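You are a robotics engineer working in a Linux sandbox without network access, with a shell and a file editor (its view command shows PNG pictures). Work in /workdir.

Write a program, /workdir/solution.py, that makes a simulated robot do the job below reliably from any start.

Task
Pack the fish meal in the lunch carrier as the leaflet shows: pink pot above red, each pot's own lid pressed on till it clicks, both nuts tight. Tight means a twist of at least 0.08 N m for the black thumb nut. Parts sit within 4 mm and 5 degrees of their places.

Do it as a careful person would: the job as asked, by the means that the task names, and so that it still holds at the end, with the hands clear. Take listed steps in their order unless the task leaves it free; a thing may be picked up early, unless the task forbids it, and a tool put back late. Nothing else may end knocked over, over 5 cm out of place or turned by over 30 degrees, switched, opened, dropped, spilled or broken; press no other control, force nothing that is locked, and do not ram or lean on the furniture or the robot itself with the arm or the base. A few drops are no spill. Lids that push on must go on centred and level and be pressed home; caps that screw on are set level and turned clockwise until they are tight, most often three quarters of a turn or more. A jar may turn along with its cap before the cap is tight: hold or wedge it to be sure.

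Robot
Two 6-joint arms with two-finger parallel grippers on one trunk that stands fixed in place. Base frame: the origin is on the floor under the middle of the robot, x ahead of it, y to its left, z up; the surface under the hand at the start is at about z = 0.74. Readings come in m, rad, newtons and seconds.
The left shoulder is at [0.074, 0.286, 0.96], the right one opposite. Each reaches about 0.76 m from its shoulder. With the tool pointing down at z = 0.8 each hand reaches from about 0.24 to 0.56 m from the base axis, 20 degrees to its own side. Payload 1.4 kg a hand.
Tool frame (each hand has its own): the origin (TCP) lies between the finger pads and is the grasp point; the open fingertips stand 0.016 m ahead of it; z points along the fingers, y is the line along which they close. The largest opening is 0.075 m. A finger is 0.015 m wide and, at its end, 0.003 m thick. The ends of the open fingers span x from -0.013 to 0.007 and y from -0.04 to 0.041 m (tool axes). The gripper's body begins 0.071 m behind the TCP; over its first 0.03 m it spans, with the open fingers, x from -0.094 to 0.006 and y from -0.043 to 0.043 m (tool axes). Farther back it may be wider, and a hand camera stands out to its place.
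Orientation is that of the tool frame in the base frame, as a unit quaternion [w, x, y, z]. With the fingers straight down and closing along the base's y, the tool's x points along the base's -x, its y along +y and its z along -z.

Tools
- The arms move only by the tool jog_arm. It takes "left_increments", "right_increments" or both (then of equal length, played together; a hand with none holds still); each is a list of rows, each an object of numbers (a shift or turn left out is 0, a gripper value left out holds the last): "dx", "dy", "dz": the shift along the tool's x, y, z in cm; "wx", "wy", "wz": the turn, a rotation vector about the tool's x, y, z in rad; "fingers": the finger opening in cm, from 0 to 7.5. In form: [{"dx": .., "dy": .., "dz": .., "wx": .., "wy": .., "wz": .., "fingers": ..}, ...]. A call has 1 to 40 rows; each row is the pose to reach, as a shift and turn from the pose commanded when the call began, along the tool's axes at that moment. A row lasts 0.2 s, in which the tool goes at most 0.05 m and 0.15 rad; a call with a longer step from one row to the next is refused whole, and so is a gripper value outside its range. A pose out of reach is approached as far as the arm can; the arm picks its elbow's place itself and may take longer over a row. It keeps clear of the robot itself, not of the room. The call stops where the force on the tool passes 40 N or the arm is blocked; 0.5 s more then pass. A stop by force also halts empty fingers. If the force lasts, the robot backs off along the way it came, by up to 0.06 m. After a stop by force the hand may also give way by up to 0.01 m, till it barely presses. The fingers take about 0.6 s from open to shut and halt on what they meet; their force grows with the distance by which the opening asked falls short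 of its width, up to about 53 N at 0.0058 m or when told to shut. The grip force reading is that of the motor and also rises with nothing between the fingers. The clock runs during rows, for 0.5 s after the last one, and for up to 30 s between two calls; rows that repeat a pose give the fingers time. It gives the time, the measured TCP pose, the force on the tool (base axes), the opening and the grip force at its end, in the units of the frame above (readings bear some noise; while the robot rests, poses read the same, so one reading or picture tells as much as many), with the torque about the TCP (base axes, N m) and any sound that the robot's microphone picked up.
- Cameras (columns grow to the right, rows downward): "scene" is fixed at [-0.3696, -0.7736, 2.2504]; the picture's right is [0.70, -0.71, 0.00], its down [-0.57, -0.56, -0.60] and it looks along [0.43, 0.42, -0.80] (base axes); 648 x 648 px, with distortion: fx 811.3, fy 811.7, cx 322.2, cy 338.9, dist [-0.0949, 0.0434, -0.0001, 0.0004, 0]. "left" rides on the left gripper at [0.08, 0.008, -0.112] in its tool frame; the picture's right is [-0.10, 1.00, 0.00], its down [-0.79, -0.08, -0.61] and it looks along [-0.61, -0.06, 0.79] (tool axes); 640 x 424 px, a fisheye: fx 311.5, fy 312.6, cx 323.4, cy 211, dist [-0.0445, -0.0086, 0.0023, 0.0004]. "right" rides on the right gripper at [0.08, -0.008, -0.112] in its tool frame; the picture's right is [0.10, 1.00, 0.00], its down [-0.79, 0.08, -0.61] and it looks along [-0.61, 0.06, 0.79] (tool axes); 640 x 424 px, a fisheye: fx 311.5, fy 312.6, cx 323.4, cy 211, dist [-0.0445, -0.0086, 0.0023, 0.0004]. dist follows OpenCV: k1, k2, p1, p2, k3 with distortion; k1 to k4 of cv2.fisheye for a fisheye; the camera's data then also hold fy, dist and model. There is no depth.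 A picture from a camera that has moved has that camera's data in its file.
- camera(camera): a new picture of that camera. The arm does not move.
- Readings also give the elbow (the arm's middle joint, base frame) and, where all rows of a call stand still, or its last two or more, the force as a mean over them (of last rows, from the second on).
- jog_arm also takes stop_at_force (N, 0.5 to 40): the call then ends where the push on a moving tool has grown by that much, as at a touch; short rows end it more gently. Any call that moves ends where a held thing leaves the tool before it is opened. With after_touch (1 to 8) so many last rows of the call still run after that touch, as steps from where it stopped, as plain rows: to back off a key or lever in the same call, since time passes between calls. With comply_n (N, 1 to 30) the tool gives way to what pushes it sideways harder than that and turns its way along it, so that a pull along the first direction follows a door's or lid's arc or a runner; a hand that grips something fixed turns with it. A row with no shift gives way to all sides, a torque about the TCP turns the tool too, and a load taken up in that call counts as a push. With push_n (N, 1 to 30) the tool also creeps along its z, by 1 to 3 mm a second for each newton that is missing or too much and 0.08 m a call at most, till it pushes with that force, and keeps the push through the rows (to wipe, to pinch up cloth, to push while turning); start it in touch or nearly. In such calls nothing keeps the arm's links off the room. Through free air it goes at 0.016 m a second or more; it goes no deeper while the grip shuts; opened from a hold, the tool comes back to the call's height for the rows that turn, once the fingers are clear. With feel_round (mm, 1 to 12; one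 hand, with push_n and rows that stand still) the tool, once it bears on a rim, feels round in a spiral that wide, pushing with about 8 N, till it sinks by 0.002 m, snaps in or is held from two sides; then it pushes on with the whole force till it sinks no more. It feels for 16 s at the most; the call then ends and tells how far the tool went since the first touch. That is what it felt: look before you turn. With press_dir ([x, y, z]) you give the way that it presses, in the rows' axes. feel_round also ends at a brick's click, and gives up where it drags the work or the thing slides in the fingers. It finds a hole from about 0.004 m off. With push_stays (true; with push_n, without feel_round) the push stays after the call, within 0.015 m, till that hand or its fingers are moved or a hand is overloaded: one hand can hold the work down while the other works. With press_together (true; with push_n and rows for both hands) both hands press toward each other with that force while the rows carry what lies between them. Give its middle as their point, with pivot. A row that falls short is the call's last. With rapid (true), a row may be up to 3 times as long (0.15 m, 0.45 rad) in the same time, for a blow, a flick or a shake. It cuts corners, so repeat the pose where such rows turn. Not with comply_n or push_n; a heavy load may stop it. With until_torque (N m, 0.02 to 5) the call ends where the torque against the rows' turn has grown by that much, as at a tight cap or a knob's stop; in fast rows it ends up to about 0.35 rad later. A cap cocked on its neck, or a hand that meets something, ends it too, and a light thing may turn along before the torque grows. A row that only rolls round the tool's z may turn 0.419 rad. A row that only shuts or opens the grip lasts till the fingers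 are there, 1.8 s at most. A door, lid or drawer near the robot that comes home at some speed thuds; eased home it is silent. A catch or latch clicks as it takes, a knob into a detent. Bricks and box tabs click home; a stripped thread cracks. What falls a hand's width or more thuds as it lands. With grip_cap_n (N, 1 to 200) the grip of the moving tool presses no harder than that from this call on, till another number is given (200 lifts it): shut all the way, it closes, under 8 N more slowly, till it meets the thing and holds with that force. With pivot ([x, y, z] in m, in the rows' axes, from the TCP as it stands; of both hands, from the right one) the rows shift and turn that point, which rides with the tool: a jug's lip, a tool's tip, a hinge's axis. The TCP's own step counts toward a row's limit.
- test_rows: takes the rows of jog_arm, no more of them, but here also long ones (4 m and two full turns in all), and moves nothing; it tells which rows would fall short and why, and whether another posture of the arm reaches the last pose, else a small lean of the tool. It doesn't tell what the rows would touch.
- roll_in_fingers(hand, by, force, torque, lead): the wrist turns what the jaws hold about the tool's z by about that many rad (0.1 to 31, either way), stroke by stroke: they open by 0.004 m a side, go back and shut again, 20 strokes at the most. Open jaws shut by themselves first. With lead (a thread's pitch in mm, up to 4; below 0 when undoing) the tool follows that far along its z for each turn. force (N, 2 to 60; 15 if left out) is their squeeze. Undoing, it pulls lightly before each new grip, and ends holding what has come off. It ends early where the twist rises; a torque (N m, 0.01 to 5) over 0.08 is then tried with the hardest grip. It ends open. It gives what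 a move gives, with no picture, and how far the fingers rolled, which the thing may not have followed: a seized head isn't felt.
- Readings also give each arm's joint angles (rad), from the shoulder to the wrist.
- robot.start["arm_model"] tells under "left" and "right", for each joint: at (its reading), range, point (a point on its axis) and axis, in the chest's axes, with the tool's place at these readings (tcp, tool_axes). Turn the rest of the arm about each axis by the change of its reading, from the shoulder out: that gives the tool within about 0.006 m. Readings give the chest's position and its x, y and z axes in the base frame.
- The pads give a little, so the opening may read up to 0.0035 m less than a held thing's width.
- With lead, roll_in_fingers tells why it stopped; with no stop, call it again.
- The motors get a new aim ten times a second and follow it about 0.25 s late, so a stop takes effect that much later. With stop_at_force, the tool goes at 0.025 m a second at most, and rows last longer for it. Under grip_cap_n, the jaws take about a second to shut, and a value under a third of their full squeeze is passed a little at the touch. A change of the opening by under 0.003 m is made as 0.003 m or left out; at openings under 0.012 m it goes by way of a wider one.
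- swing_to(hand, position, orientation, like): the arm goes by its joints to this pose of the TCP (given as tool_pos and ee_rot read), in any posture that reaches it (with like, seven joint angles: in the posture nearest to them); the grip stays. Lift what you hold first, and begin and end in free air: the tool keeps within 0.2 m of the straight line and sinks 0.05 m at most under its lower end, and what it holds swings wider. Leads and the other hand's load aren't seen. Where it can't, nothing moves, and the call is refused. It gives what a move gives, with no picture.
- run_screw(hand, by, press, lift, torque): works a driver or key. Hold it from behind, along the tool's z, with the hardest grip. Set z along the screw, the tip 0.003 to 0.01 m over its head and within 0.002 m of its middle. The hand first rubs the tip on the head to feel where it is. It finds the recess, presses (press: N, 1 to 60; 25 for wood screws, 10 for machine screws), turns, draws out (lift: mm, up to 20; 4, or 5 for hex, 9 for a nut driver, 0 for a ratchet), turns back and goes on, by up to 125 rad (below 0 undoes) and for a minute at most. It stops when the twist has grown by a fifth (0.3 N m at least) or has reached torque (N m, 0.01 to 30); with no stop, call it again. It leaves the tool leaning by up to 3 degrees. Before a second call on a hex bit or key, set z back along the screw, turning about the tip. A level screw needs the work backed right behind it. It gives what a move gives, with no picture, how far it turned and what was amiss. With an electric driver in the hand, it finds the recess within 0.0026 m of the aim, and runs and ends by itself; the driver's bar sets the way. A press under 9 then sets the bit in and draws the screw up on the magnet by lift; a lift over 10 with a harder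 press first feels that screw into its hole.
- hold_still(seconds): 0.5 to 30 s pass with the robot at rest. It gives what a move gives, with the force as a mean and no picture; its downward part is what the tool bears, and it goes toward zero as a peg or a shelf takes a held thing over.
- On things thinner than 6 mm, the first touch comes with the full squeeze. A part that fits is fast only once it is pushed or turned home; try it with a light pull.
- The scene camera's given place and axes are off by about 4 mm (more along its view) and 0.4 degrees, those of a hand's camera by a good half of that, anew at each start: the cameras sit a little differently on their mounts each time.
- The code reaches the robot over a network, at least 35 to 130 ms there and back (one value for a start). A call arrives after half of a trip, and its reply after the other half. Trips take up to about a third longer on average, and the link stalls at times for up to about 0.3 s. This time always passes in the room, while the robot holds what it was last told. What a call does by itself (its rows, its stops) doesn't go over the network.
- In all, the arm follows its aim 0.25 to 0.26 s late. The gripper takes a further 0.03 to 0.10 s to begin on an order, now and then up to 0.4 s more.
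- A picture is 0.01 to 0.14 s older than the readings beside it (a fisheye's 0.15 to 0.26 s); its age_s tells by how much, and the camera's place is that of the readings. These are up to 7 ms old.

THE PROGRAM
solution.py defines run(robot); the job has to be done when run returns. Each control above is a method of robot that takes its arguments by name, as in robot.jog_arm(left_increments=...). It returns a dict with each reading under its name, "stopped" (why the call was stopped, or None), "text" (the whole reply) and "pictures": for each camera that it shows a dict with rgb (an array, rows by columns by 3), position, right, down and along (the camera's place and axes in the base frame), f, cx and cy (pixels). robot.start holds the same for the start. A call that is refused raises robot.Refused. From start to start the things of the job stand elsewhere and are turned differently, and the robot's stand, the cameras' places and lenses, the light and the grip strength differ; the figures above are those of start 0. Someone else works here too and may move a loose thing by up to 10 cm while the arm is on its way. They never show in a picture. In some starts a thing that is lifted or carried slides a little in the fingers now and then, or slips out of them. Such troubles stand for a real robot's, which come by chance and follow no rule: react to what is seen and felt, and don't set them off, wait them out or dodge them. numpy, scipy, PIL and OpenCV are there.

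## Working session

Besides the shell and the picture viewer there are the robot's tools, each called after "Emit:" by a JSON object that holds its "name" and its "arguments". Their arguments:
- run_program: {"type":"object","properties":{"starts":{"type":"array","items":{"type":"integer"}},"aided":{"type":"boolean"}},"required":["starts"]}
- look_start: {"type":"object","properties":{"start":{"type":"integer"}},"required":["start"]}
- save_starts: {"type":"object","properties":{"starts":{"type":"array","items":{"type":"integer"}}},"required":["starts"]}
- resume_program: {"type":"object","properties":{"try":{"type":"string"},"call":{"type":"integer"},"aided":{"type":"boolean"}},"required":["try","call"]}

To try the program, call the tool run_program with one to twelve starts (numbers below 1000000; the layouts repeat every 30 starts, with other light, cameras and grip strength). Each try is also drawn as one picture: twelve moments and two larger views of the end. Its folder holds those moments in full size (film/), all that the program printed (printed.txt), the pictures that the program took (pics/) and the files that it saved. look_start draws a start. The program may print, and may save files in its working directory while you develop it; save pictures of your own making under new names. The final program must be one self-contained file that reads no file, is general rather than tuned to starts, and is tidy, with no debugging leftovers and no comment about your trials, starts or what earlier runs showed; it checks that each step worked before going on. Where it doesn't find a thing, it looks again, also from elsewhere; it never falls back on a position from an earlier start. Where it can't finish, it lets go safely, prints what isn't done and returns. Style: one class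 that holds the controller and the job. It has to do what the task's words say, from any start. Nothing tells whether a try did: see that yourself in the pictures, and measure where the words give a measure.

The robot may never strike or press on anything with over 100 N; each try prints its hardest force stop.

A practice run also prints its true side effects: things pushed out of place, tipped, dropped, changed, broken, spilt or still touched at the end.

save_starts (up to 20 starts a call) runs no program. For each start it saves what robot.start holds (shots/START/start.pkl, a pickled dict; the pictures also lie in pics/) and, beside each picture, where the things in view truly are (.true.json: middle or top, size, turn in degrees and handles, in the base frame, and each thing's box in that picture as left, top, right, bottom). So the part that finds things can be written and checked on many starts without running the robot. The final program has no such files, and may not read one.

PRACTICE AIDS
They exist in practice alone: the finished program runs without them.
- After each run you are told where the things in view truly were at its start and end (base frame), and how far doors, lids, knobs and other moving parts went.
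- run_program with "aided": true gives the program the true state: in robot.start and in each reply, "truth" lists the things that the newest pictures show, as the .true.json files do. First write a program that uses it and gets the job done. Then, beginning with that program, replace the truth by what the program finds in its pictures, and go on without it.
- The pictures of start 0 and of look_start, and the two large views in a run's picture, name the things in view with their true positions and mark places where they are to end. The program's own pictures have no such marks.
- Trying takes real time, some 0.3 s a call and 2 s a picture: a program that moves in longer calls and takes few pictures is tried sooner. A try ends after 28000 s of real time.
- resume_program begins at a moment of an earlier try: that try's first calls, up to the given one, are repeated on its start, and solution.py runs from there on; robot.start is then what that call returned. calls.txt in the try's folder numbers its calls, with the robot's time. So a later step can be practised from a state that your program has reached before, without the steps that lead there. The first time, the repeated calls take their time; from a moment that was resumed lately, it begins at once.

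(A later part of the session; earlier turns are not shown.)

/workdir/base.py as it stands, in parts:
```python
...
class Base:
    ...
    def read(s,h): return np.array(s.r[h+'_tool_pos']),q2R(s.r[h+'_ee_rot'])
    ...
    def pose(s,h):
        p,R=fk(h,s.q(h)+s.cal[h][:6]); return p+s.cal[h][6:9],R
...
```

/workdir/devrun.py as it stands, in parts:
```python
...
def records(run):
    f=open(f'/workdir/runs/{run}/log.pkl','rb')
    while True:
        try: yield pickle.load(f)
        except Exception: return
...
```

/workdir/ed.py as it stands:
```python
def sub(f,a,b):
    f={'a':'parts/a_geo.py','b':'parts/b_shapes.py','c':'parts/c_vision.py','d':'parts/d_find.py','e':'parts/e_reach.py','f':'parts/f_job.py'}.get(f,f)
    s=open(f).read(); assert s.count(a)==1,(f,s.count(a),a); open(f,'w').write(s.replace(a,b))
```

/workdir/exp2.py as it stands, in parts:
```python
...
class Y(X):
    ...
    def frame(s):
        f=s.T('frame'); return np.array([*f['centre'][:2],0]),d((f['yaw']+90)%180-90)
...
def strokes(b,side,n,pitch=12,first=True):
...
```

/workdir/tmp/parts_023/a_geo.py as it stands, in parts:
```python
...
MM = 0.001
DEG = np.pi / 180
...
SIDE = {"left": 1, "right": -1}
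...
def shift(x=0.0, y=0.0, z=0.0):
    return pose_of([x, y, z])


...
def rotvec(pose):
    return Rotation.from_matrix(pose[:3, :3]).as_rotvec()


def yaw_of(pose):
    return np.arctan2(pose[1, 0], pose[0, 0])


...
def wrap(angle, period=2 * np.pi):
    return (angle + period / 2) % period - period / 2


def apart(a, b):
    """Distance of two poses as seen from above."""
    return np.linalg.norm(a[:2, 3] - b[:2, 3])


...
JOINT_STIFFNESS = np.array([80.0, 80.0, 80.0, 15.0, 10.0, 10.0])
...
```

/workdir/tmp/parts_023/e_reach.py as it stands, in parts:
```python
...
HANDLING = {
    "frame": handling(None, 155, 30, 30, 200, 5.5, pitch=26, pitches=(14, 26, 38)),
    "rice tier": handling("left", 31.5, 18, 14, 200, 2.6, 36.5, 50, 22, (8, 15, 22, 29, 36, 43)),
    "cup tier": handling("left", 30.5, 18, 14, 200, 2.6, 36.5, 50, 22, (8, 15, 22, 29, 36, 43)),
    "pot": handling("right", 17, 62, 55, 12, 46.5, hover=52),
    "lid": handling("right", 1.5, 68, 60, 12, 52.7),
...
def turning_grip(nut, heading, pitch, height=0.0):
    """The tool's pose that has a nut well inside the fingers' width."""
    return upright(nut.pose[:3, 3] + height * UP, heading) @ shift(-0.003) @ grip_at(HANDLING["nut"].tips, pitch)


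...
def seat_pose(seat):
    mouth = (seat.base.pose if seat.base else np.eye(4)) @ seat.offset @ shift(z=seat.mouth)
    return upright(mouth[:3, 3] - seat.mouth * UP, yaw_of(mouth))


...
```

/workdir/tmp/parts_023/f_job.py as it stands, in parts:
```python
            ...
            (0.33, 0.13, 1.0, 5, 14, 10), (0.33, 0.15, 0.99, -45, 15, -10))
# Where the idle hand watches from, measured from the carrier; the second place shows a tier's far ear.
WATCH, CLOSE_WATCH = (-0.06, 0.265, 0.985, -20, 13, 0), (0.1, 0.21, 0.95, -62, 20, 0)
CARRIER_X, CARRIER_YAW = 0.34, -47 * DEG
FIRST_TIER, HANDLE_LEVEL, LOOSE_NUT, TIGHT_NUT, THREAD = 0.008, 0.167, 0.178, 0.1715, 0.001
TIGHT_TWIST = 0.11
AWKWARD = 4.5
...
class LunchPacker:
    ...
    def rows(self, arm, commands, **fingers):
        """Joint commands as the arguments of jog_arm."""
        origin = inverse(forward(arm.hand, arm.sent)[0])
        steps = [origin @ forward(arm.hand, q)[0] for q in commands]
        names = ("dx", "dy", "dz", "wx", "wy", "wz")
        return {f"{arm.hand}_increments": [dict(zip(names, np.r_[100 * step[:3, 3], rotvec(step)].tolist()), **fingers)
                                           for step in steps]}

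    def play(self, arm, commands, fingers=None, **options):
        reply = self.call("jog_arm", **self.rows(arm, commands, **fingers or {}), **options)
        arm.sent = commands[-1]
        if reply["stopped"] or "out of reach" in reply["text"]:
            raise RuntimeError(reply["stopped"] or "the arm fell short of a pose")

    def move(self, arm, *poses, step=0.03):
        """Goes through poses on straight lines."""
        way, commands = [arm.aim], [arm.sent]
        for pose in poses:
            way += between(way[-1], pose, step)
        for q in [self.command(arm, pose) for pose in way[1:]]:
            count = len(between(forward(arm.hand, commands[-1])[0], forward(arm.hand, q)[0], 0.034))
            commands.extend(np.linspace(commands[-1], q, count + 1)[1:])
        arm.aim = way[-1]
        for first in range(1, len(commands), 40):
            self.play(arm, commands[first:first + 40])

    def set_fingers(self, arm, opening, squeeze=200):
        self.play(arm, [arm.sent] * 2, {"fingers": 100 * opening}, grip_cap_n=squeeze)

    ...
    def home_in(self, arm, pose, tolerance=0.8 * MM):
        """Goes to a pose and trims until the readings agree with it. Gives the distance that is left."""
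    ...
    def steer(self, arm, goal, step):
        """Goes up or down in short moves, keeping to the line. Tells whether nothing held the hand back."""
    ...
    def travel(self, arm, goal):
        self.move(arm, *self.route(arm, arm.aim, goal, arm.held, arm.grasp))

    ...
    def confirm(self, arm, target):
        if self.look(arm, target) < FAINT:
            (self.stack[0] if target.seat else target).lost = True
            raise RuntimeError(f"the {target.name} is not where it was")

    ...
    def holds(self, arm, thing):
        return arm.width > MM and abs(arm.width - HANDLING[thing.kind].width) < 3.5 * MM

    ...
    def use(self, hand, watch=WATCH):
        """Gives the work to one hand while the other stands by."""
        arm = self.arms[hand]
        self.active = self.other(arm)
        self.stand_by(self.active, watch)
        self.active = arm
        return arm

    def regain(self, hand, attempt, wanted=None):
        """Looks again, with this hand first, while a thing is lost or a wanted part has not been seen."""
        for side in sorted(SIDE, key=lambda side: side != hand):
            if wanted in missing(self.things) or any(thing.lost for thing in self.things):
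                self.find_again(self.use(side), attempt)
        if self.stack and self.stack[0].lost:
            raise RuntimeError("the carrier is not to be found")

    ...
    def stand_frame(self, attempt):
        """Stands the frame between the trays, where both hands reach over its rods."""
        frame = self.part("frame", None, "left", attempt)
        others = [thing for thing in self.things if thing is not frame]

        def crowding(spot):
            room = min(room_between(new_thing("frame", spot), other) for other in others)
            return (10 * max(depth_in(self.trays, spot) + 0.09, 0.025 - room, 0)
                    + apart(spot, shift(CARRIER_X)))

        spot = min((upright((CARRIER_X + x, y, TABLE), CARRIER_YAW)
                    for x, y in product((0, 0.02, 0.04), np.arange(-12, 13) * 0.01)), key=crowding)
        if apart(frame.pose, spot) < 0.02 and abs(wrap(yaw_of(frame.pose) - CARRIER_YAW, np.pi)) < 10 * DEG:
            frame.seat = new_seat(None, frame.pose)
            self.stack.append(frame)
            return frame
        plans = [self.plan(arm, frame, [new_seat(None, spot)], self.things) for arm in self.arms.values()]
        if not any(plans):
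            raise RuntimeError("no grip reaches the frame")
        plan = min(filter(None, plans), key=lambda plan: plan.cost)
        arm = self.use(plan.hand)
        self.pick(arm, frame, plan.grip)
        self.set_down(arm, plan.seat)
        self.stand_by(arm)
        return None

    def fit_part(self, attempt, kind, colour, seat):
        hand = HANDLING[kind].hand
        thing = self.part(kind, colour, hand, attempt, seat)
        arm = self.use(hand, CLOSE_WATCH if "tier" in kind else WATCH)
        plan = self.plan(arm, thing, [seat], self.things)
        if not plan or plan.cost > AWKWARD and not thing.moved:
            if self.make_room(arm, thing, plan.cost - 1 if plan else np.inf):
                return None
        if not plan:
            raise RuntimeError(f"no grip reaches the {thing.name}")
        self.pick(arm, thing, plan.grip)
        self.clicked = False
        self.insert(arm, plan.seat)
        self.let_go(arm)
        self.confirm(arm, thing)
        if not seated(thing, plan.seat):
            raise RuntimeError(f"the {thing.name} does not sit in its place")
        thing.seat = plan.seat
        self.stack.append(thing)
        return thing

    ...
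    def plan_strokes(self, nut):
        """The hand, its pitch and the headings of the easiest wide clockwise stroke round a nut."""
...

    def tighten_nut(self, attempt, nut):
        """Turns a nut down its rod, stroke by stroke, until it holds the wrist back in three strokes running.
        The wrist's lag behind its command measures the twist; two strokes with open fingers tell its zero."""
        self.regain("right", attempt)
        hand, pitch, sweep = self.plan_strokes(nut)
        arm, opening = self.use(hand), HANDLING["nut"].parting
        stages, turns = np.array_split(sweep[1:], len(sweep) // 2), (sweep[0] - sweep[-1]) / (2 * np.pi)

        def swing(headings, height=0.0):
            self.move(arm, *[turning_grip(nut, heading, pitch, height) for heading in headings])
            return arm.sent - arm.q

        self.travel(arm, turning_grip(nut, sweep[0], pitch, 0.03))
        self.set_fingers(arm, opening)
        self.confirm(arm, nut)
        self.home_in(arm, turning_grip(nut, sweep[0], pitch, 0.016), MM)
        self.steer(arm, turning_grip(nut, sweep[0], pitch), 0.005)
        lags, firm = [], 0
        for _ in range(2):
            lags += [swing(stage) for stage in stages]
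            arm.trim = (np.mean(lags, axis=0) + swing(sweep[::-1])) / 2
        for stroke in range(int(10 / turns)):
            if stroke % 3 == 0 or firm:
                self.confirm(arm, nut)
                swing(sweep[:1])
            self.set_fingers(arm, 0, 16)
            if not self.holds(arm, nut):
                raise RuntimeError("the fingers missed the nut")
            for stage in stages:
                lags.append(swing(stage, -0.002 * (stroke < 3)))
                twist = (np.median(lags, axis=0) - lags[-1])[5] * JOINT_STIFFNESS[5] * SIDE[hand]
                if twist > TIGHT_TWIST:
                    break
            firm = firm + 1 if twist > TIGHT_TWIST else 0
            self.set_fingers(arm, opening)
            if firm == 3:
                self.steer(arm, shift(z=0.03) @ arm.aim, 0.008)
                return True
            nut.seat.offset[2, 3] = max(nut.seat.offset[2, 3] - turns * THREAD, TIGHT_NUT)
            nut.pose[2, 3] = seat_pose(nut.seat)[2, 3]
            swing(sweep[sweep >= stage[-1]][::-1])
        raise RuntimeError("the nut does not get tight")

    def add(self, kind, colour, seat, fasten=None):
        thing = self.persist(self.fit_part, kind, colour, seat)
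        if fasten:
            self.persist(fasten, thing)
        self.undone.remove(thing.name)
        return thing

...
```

```bash
cd /workdir && cat ed.py && python3 - <<'E'
from ed import sub
import re
s=open('parts/f_job.py').read()
a=s.index('    def tighten_nut('); b=s.index('    def add(self')
new='''    def tighten_nut(self, attempt, nut):
        """Spins a nut down its rod in wide strokes. Near the handle the fingers grip harder and turn in small
        steps, until the nut holds the wrist back twice running: the wrist's lag behind its command is the twist."""
        self.regain("right", attempt)
        hand, pitch, sweep = self.plan_strokes(nut)
        arm, opening = self.use(hand), HANDLING["nut"].parting
        sink = THREAD * (sweep[0] - sweep[-1]) / (2 * np.pi)

        def swing(headings, height=0.0):
            self.move(arm, *[turning_grip(nut, heading, pitch, height) for heading in headings])
            return arm.sent - arm.q

        self.travel(arm, turning_grip(nut, sweep[0], pitch, 0.03))
        self.set_fingers(arm, opening)
        self.confirm(arm, nut)
        self.home_in(arm, turning_grip(nut, sweep[0], pitch, 0.016), MM)
        self.steer(arm, turning_grip(nut, sweep[0], pitch), 0.005)
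        # Strokes with open fingers tell the lag that the joints' own friction makes.
        forth, back = np.mean([(swing(sweep), swing(sweep[::-1])) for _ in range(3)], axis=0)
        arm.trim, friction = (forth + back) / 2, (forth - back) / 2
        for stroke, level in enumerate(np.arange(nut.seat.offset[2, 3] - sink, TIGHT_NUT - 2 * THREAD, -sink)):
            near, firm = level < TIGHT_NUT + THREAD / 5, 0
            if near or stroke % 3 == 0:
                self.confirm(arm, nut)
                swing(sweep[:1])
            self.set_fingers(arm, 0, 30 if near else 16)
            if not self.holds(arm, nut):
                raise RuntimeError("the fingers missed the nut")
            for stage in np.arange(sweep[0] - 5 * DEG, sweep[-1] - DEG, -5 * DEG)[:, None] if near else [sweep]:
                lag = arm.trim + friction - swing(stage, -0.002 * (stroke < 3))
                firm = firm + 1 if SIDE[hand] * lag[5] * JOINT_STIFFNESS[5] > TIGHT_TWIST else 0
                if firm == 2:
                    self.set_fingers(arm, opening)
                    self.steer(arm, shift(z=0.03) @ arm.aim, 0.008)
                    return True
            self.set_fingers(arm, opening)
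            nut.seat.offset[2, 3] = max(level, TIGHT_NUT)
            nut.pose[2, 3] = seat_pose(nut.seat)[2, 3]
            arm.trim = 0.6 * arm.trim + 0.4 * (swing(sweep[::-1]) + friction)
        raise RuntimeError("the nut does not get tight")

'''
open('parts/f_job.py','w').write(s[:a]+new+s[b:])
sub('f','0.178, 0.1715, 0.001\nTIGHT_TWIST = 0.11','0.178, 0.172, 0.001\nTIGHT_TWIST = 0.17')
sub('f','''# Where the idle hand watches from, measured from the carrier; the second place shows a tier's far ear.
WATCH, CLOSE_WATCH = (-0.06, 0.265, 0.985, -20, 13, 0), (0.1, 0.21, 0.95, -62, 20, 0)''','''# Where the idle hand watches from, measured from the carrier; the second place shows both rods' ends.
WATCH, ROD_WATCH = (-0.06, 0.265, 0.985, -20, 13, 0), (0.1, 0.21, 0.95, -62, 20, 0)''')
sub('f','CLOSE_WATCH if "tier" in kind else WATCH','ROD_WATCH if seat.base.kind == "frame" else WATCH')
sub('f','''        names = ("dx", "dy", "dz", "wx", "wy", "wz")
        return {f"{arm.hand}_increments": [dict(zip(names, np.r_[100 * step[:3, 3], rotvec(step)].tolist()), **fingers)
                                           for step in steps]}
''','''        names, rows, last = ("dx", "dy", "dz", "wx", "wy", "wz"), [], np.zeros(3)
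        for step in steps:
            spin = rotvec(step)
            last = spin * (1 - 2 * np.pi / np.linalg.norm(spin)) if spin @ last < -np.pi else spin
            rows.append(dict(zip(names, np.r_[100 * step[:3, 3], last].tolist()), **fingers))
        return {f"{arm.hand}_increments": rows}
''')
sub('f','''        for first in range(1, len(commands), 40):
            self.play(arm, commands[first:first + 40])''','''        for first in range(1, len(commands), 20):
            self.play(arm, commands[first:first + 20])''')
sub('f','''        if apart(frame.pose, spot) < 0.02 and abs(wrap(yaw_of(frame.pose) - CARRIER_YAW, np.pi)) < 10 * DEG:''','''        askew = abs(wrap(yaw_of(frame.pose) - CARRIER_YAW, np.pi))
        if apart(frame.pose, spot) < 0.02 and askew < (4 + 2 * attempt) * DEG:''')
E
sh build.sh; grep -n "CLOSE_WATCH" -r parts *.py | head; (python3 mock.py 0 3 5 9 > tmp/m1.txt 2>&1 & python3 mock.py 11 12 16 18 > tmp/m2.txt 2>&1; wait); cat tmp/m1.txt tmp/m2.txt | cut -c1-250; python3 -c "
import devrun
for s in (14,15,16,17,18,19,35,62,69,31):
    print(s,[(r['k'],r['n']) for r in devrun.records('023_start%d'%s) if r['kind']=='step' and r['k']>=19])"
```

```text
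def sub(f,a,b):
    f={'a':'parts/a_geo.py','b':'parts/b_shapes.py','c':'parts/c_vision.py','d':'parts/d_find.py','e':'parts/e_reach.py','f':'parts/f_job.py'}.get(f,f)
    s=open(f).read(); assert s.count(a)==1,(f,s.count(a),a); open(f,'w').write(s.replace(a,b))
start 0
  strokes [0.29 0.05] left 18 [ -2. -92.] room 9 slack 0.46
  strokes [ 0.39 -0.05] left 24 [-17. -77.] room 7 slack 0.43
The lunch carrier is packed.
  calls 1394 sim 1840 looks 204 cpu 18
start 3
  strokes [ 0.39 -0.05] left 24 [-17. -77.] room 7 slack 0.43
  strokes [0.29 0.05] left 18 [ -2. -92.] room 9 slack 0.46
The lunch carrier is packed.
  calls 1448 sim 1905 looks 216 cpu 23
start 5
  black nut   right [ 0.22 -0.28]  cost 9.9 pitch  -9 hd    3 ->  -57  room 4 11 slack 0.60 0.23 0.8s
  black nut   right [ 0.22 -0.28] FETCH cost 6.8 pitch  -9 hd    3 ->   13  room 4 20 slack 0.60 0.83 1.6s
  black nut   right [ 0.22 -0.28] FETCH cost 6.8 pitch  -9 hd    3 ->   13  room 4 20 slack 0.60 0.83 1.4s
  black nut   right [ 0.22 -0.36]  cost 8.4 pitch  15 hd  -80 ->  103  room 10 11 slack 0.27 0.39 0.7s
  black nut   right [ 0.22 -0.36] FETCH cost 6.7 pitch -15 hd    0 ->  -10  room 4 20 slack 0.73 0.71 1.3s
  black nut   right [ 0.22 -0.36] FETCH cost 6.7 pitch -15 hd    0 ->  -10  room 4 20 slack 0.73 0.71 1.1s
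  strokes [0.29 0.05] left 18 [ -2. -92.] room 9 slack 0.46
  strokes [ 0.39 -0.05] left 24 [-17. -77.] room 7 slack 0.43
The lunch carrier is packed.
  calls 1443 sim 1884 looks 216 cpu 24
start 9
  black nut   right [ 0.21 -0.15]  none 0.3s
  black nut   right [ 0.21 -0.15] FETCH cost 17.8 pitch  -9 hd    0 ->   30  room 3 20 slack 0.71 0.71 0.9s
  black nut   right [ 0.21 -0.15] FETCH cost 17.8 pitch  -9 hd    0 ->   30  room 3 20 slack 0.71 0.71 0.9s
  strokes [0.29 0.12] left 18 [ -8. -83.] room 10 slack 0.46
  black nut   right [ 0.54 -0.14]  cost 3.2 pitch  33 hd    5 ->   93  room 9 13 slack 1.28 0.63 0.9s
  strokes [0.39 0.02] left 18 [-11. -86.] room 6 slack 0.32
The lunch carrier is packed.
  calls 1412 sim 1845 looks 208 cpu 19
start 11
  black nut   right [ 0.27 -0.48]  cost 8.5 pitch  15 hd  -55 ->  -17  room 5 11 slack 0.65 0.47 1.0s
  black nut   right [ 0.27 -0.48] FETCH cost 7.4 pitch  -9 hd    5 ->  -35  room 3 20 slack 0.87 0.72 1.6s
  black nut   right [ 0.27 -0.48] FETCH cost 7.4 pitch  -9 hd    5 ->  -35  room 3 20 slack 0.87 0.72 1.6s
  strokes [ 0.39 -0.11] right 6 [ -0. -60.] room 7 slack 0.17
  strokes [ 0.29 -0.01] left 18 [ -8. -83.] room 10 slack 0.41
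The lunch carrier is packed.
  calls 1445 sim 1884 looks 213 cpu 22
start 12
  black nut   right [ 0.2  -0.25]  cost 17.2 pitch  -9 hd   43 ->  -57  room 3 11 slack 0.50 0.23 0.5s
  black nut   right [ 0.2  -0.25] FETCH cost 14.1 pitch  -9 hd   43 ->   13  room 3 20 slack 0.50 0.79 1.1s
  black nut   right [ 0.2  -0.25] FETCH cost 14.1 pitch  -9 hd   43 ->   13  room 3 20 slack 0.50 0.79 0.9s
  black nut   right [ 0.26 -0.37]  cost 3.8 pitch -15 hd   -0 ->  173  room 12 12 slack 0.86 0.23 1.1s
  strokes [0.29 0.05] left 18 [ -2. -92.] room 9 slack 0.46
  strokes [ 0.39 -0.05] left 24 [-17. -77.] room 7 slack 0.43
The lunch carrier is packed.
  calls 1417 sim 1861 looks 210 cpu 20
start 16
  black nut   right [ 0.25 -0.39]  cost 8.1 pitch  21 hd  -68 ->  113  room 8 13 slack 0.33 0.43 0.9s
  black nut   right [ 0.25 -0.39] FETCH cost 7.3 pitch  15 hd  -68 ->  -28  room 7 14 slack 0.40 0.83 1.8s
  black nut   right [ 0.25 -0.39] FETCH cost 7.3 pitch  15 hd  -68 ->  -28  room 7 14 slack 0.40 0.83 1.3s
  strokes [0.29 0.05] left 18 [ -2. -92.] room 9 slack 0.46
  black nut   right [ 0.3  -0.39]  cost 3.7 pitch  27 hd  -92 ->   93  room 9 12 slack 0.59 0.53 1.2s
  strokes [ 0.39 -0.05] left 24 [-17. -77.] room 7 slack 0.43
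The lunch carrier is packed.
  calls 1398 sim 1850 looks 204 cpu 21
start 18
  black nut   right [ 0.26 -0.25]  cost 6.9 pitch  21 hd  102 ->   93  room 5 10 slack 0.40 0.40 1.0s
  strokes [0.39 0.02] left 18 [-11. -86.] room 6 slack 0.32
  strokes [0.29 0.12] left 18 [ -8. -83.] room 10 slack 0.46
The lunch carrier is packed.
  calls 1413 sim 1848 looks 208 cpu 21
14 [(19, 1008), (20, 1075), (21, 1136), (22, 1400), (23, 1479), (99, 1731)]
15 [(19, 1001), (20, 1083), (21, 1226), (22, 1437), (23, 1516), (99, 1769)]
16 [(19, 1023), (20, 2046), (21, 2227), (22, 2453), (23, 2984), (99, 3004)]
17 [(19, 1048), (20, 1112), (21, 1191), (22, 1418), (23, 1489), (99, 3565)]
18 [(19, 1033), (20, 1120), (21, 1225), (22, 1466), (23, 1533), (99, 1795)]
19 [(19, 1090), (20, 1175), (21, 1260), (22, 1500), (23, 1576), (99, 1831)]
35 [(19, 1006), (20, 1073), (21, 1207), (22, 1414), (23, 1474), (99, 1748)]
62 [(19, 1204), (20, 1297), (21, 1509), (22, 1725), (23, 1809), (99, 2072)]
69 [(19, 1060), (20, 1153), (21, 1255), (22, 1510), (23, 1581), (99, 1829)]
31 [(19, 1004), (20, 1095), (21, 1158), (22, 1410), (23, 1486), (99, 1693)]
```

```bash
cd /workdir; ls; cat build.sh; cat solution.py; wc -l packer.py; cat devrun.py
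```

```text
__pycache__
align.py
ba.py
base.py
build.sh
caltest.py
devrun.py
dv.py
ed.py
exp.py
exp2.py
fitkin.py
fitkin2.py
fitkin3.py
fric.py
geo.py
geo2.py
kin.py
lv.sh
mock.py
mont.py
packer.py
parts
pics
plot.py
pose0.py
rp.py
runs
shots
solution.py
start0
t1.py
t10.py
t11.py
t12.py
t13.py
t14.py
t15.py
t16.py
t17.py
t18.py
t19.py
t2.py
t20.py
t21.py
t22.py
t23.py
t24.py
t25.py
t26.py
t27.py
t28.py
t29.py
t3.py
t30.py
t31.py
t32.py
t33.py
t34.py
t35.py
t36.py
t37.py
t38.py
t39.py
t4.py
t40.py
t41.py
t42.py
t43.py
t44.py
t45.py
t46.py
t47.py
t48.py
t49.py
t5.py
t50.py
t51.py
t52.py
t53.py
t54.py
t6.py
t7.py
t8.py
t9.py
tmp
vis.py
cd /workdir; cat parts/[a-z]_*.py > packer.py
import sys; sys.path.insert(0,'/workdir')
import devrun
def run(robot): devrun.main(robot)
1684 packer.py
"""dev wrapper: logs, checkpoints, resume"""
import sys,os,time,pickle,shutil,resource,traceback
import packer as P
from packer import *
cv2.setNumThreads(1)
np.set_printoptions(precision=1,suppress=True,linewidth=200)
KIND={'carrier frame':'frame','rice tier':'rice tier','cup tier':'cup tier','round carrier cover':'cover','carrier handle':'handle','black thumb nut':'black nut'}
class Halt(Exception): pass
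class Dev(LunchPacker):
    SKIP=('fails','robot','troubles','f','log','shots','replay','stop_at','t0')
    def __init__(s,robot,stop_at=None,resume=None):
        super().__init__(robot); shutil.copy(P.__file__,'packer_used.py')
        s.f=open('live.txt','w'); s.log=open('log.pkl','wb'); s.n=0; s.t=0; s.npic=0; s.results=[]; s.replay=0; s.stop_at=stop_at; s.t0=time.time(); s.truth={}; s.shots=[]; s.last={}
        P.print=s.say
        if resume:
            s.__dict__.update(resume); s.replay=len(s.results); s.npic=0; s.undone=[f"{c} {k}" if c else k for k,c in PARTS]; s.note(robot.start)
            for t in s.things: t.shape=SHAPES[t.kind]
        s.k=0
    def say(s,*a):
        m=f'[{s.n} {s.t:.0f}s] '+' '.join(map(str,a)); s.f.write(m+'\n'); s.f.flush()
        if not m.split('] ',1)[1].startswith((' ','STEP')): print(m)
        if 'Trying again' in m:
            s.fails+=1
            if s.fails>=s.maxfails: raise Halt
    fails=0; maxfails=7
    def state(s): return pickle.dumps({k:v for k,v in s.__dict__.items() if k not in s.SKIP})
    def rec(s,kind,**k): pickle.dump(dict(kind=kind,n=s.n,t=s.t,**k),s.log); s.log.flush()
    def call(s,control,**k):
        if os.path.exists('/workdir/tmp/stop') or os.path.exists('stop'): raise Halt
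        try: r=super().call(control,**k)
        except s.robot.Refused as e:
            s.say('REFUSED',control,e); raise
        s.n+=1; s.t=r.get('t',s.t)
        if 'left_tool_pos' in r: s.last={a:b for a,b in r.items() if a not in('pictures','truth','text')}
        extra=[l for l in r['text'].split('\n') if l and not l.startswith(('t:','left_','right_','chest','left joints','right joints','taken'))]
        if control=='camera': s.truth=r.get('truth',[]); s.npic+=1; extra=[]
        if (r.get('stopped') or extra) and not(control=='test_rows' and 'every row is' in r['text']): s.say(' *',control,r.get('stopped'),str(extra)[:260])
        s.rec('call',control=control,args={a:(b if not a.endswith('increments') else (len(b),b[-1])) for a,b in k.items()},reply=s.last,extra=extra,
              arms={h:(a.q,a.sent,a.aim,a.trim,a.load[0],a.width) for h,a in s.arms.items()})
        return r
    def shoot(s,arm):
        r=super().shoot(arm); s.shots.append((arm.hand,s.npic,{k:v for k,v in r[0].items() if k!='rgb'},r[1],r[2],s.truth)); s.rec('shot',shot=s.shots[-1]); return r
    def true(s,thing,T):
        c=[t for t in T if KIND.get(t['name'],t['name']).replace('dip ','') in(thing.name,thing.kind)]
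        return min(c,key=lambda t:np.linalg.norm(np.array(t['centre'])-thing.pose[:3,3])) if c else None
    def look(s,arm,target=None):
        st=s.state(); s.shots=[]; t0=time.time(); ti=target and s.things.index(target)
        if target and target.seat: s.restack()
        b=target and target.pose.copy(); g=arm.held and arm.grasp.copy()
        r=super().look(arm,target); m=f'  look {arm.hand[0]} #{s.shots[0][1]} {target.name if target else "-"} sup {r:.2f}'
        if target: m+=f' moved {(target.pose-b)[:3,3]*1e3} {wrap(yaw_of(target.pose)-yaw_of(b))/DEG:.1f} z {target.pose[2,3]*1e3:.1f} tilt {tilt_of(target.pose)/DEG:.1f}'
        if arm.held:
            m+=f' | held {support([arm.held],s.lastviews,s.things):.2f} {(arm.grasp-g)[:3,3]*1e3} {rotvec(arm.grasp@inverse(g))/DEG} tilt {tilt_of(arm.held.pose)/DEG:.1f}'
            if s.seat: m+=f' miss {(arm.held.pose-seat_pose(s.seat))[:3,3]*1e3} side {side_miss(arm.held,s.seat)*1e3:.1f}'
        T=[t for sh in s.shots for t in sh[5]]
        if T and target:
            a=s.true(target,T); h=arm.held and s.true(arm.held,T); mid=lambda t:apply(t.pose,[0,0,t.shape.height/2])
            if a: m+=f' || T {(mid(target)-a["centre"])*1e3} tilt {a["tilt"]}'
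            if a and h: m+=f' rel {(mid(arm.held)-h["centre"]-mid(target)+a["centre"])*1e3} htilt {h["tilt"]}'
        s.say(m,f'({time.time()-t0:.0f}s)'); s.rec('look',state=st,hand=arm.hand,target=ti,shots=s.shots,after=s.state(),support=r); s.lastviews=None; return r
    seat=None; lastviews=None; SKIP=SKIP+('lastviews',)
    def view(s,arm,shot=None):
        v=super().view(arm,shot)
        if shot is None: s.lastviews=(s.lastviews or [])+[v]
        return v
    def insert(s,arm,seat):
        s.seat=seat
        try: super().insert(arm,seat)
        finally: s.seat=None
    def plan(s,arm,thing,seats,obs):
        p=super().plan(arm,thing,seats,obs); hd=lambda T:np.arctan2(-T[0,1],T[1,1])/DEG
        s.say(' plan',thing.name,arm.hand,np.round(thing.pose[:2,3]*1e3),'' if seats[0].base else 'FETCH',p and 'cost %.1f pitch %.0f hd %.0f -> %.0f'%(p.cost,np.arcsin(p.pose[2,0])/-DEG,hd(p.pose),hd(p.end))); return p
    def home_in(s,arm,pose,*a):
        n=s.n; r=super().home_in(arm,pose,*a); s.say(f'  home {s.n-n} calls {(s.tool(arm)-pose)[:3,3]*1e3} {rotvec(s.tool(arm)@inverse(pose))/DEG} trim {arm.trim*1e3}'); return r
    def steer(s,arm,goal,step):
        n=s.n; r=super().steer(arm,goal,step); s.say(f'  steer {s.n-n} calls {r} {(s.tool(arm)-goal)[:3,3]*1e3} {rotvec(s.tool(arm)@inverse(goal))/DEG} F {np.array(s.last[arm.hand+"_ft_force"])}'); return r
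    def set_fingers(s,arm,o,squeeze=200):
        super().set_fingers(arm,o,squeeze)
        if o==0: s.say(f'  grip {arm.width*1e3:.1f} force {s.last[arm.hand+"_grasp_force"]}')
    def persist(s,step,*a):
        s.k+=1
        if s.k<=s.replay: return s.results[s.k-1]
        name=step.__name__+' '+' '.join(str(getattr(x,'name',x)) for x in a[:2] if x)
        s.say(f'STEP {s.k} {name} real {time.time()-s.t0:.0f}'); s.rec('step',k=s.k,state=s.state(),name=name)
        if s.stop_at and s.k>=s.stop_at: raise Halt
        r=super().persist(step,*a); s.results.append(r)
        if s.k==1: s.say(' fix',{h:np.r_[x.fix[:6]/DEG,x.fix[6:9]*1e3] for h,x in s.arms.items()},'things',len(s.things))
        return r
def auto(robot,runs):
    for run in runs:
        last=None
        for r in records(run):
            if r['kind']=='call': last=r
            if r['kind']=='step' and last and abs(last['t']-robot.start['t'])<.3 and np.linalg.norm(np.subtract(last['reply']['right_tool_pos']+last['reply']['left_tool_pos'],list(robot.start['right_tool_pos'])+list(robot.start['left_tool_pos'])))<.002:
                print('resume',run,r['k'],r['name']); return pickle.loads(r['state'])
    raise SystemExit('no checkpoint at t=%s'%robot.start['t'])
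def steps(run): print(run,[(r['k'],r['n'],round(r['t']),r['name']) for r in records(run) if r['kind']=='step'])
def main(robot,cls=Dev,**k):
    d=cls(robot,**k)
    try: d.work()
    except Halt: d.say('HALT')
    except Exception: d.say('CRASH',traceback.format_exc())
    d.rec('step',k=99,state=d.state(),name='end')
    d.say(f'real {time.time()-d.t0:.0f} cpu {time.process_time():.0f} mem {resource.getrusage(0).ru_maxrss//1024}')
def records(run):
    f=open(f'/workdir/runs/{run}/log.pkl','rb')
    while True:
        try: yield pickle.load(f)
        except Exception: return
def checkpoint(run,k):
    r=[r for r in records(run) if r['kind']=='step' and r['k']==k][0]; return pickle.loads(r['state'])
```

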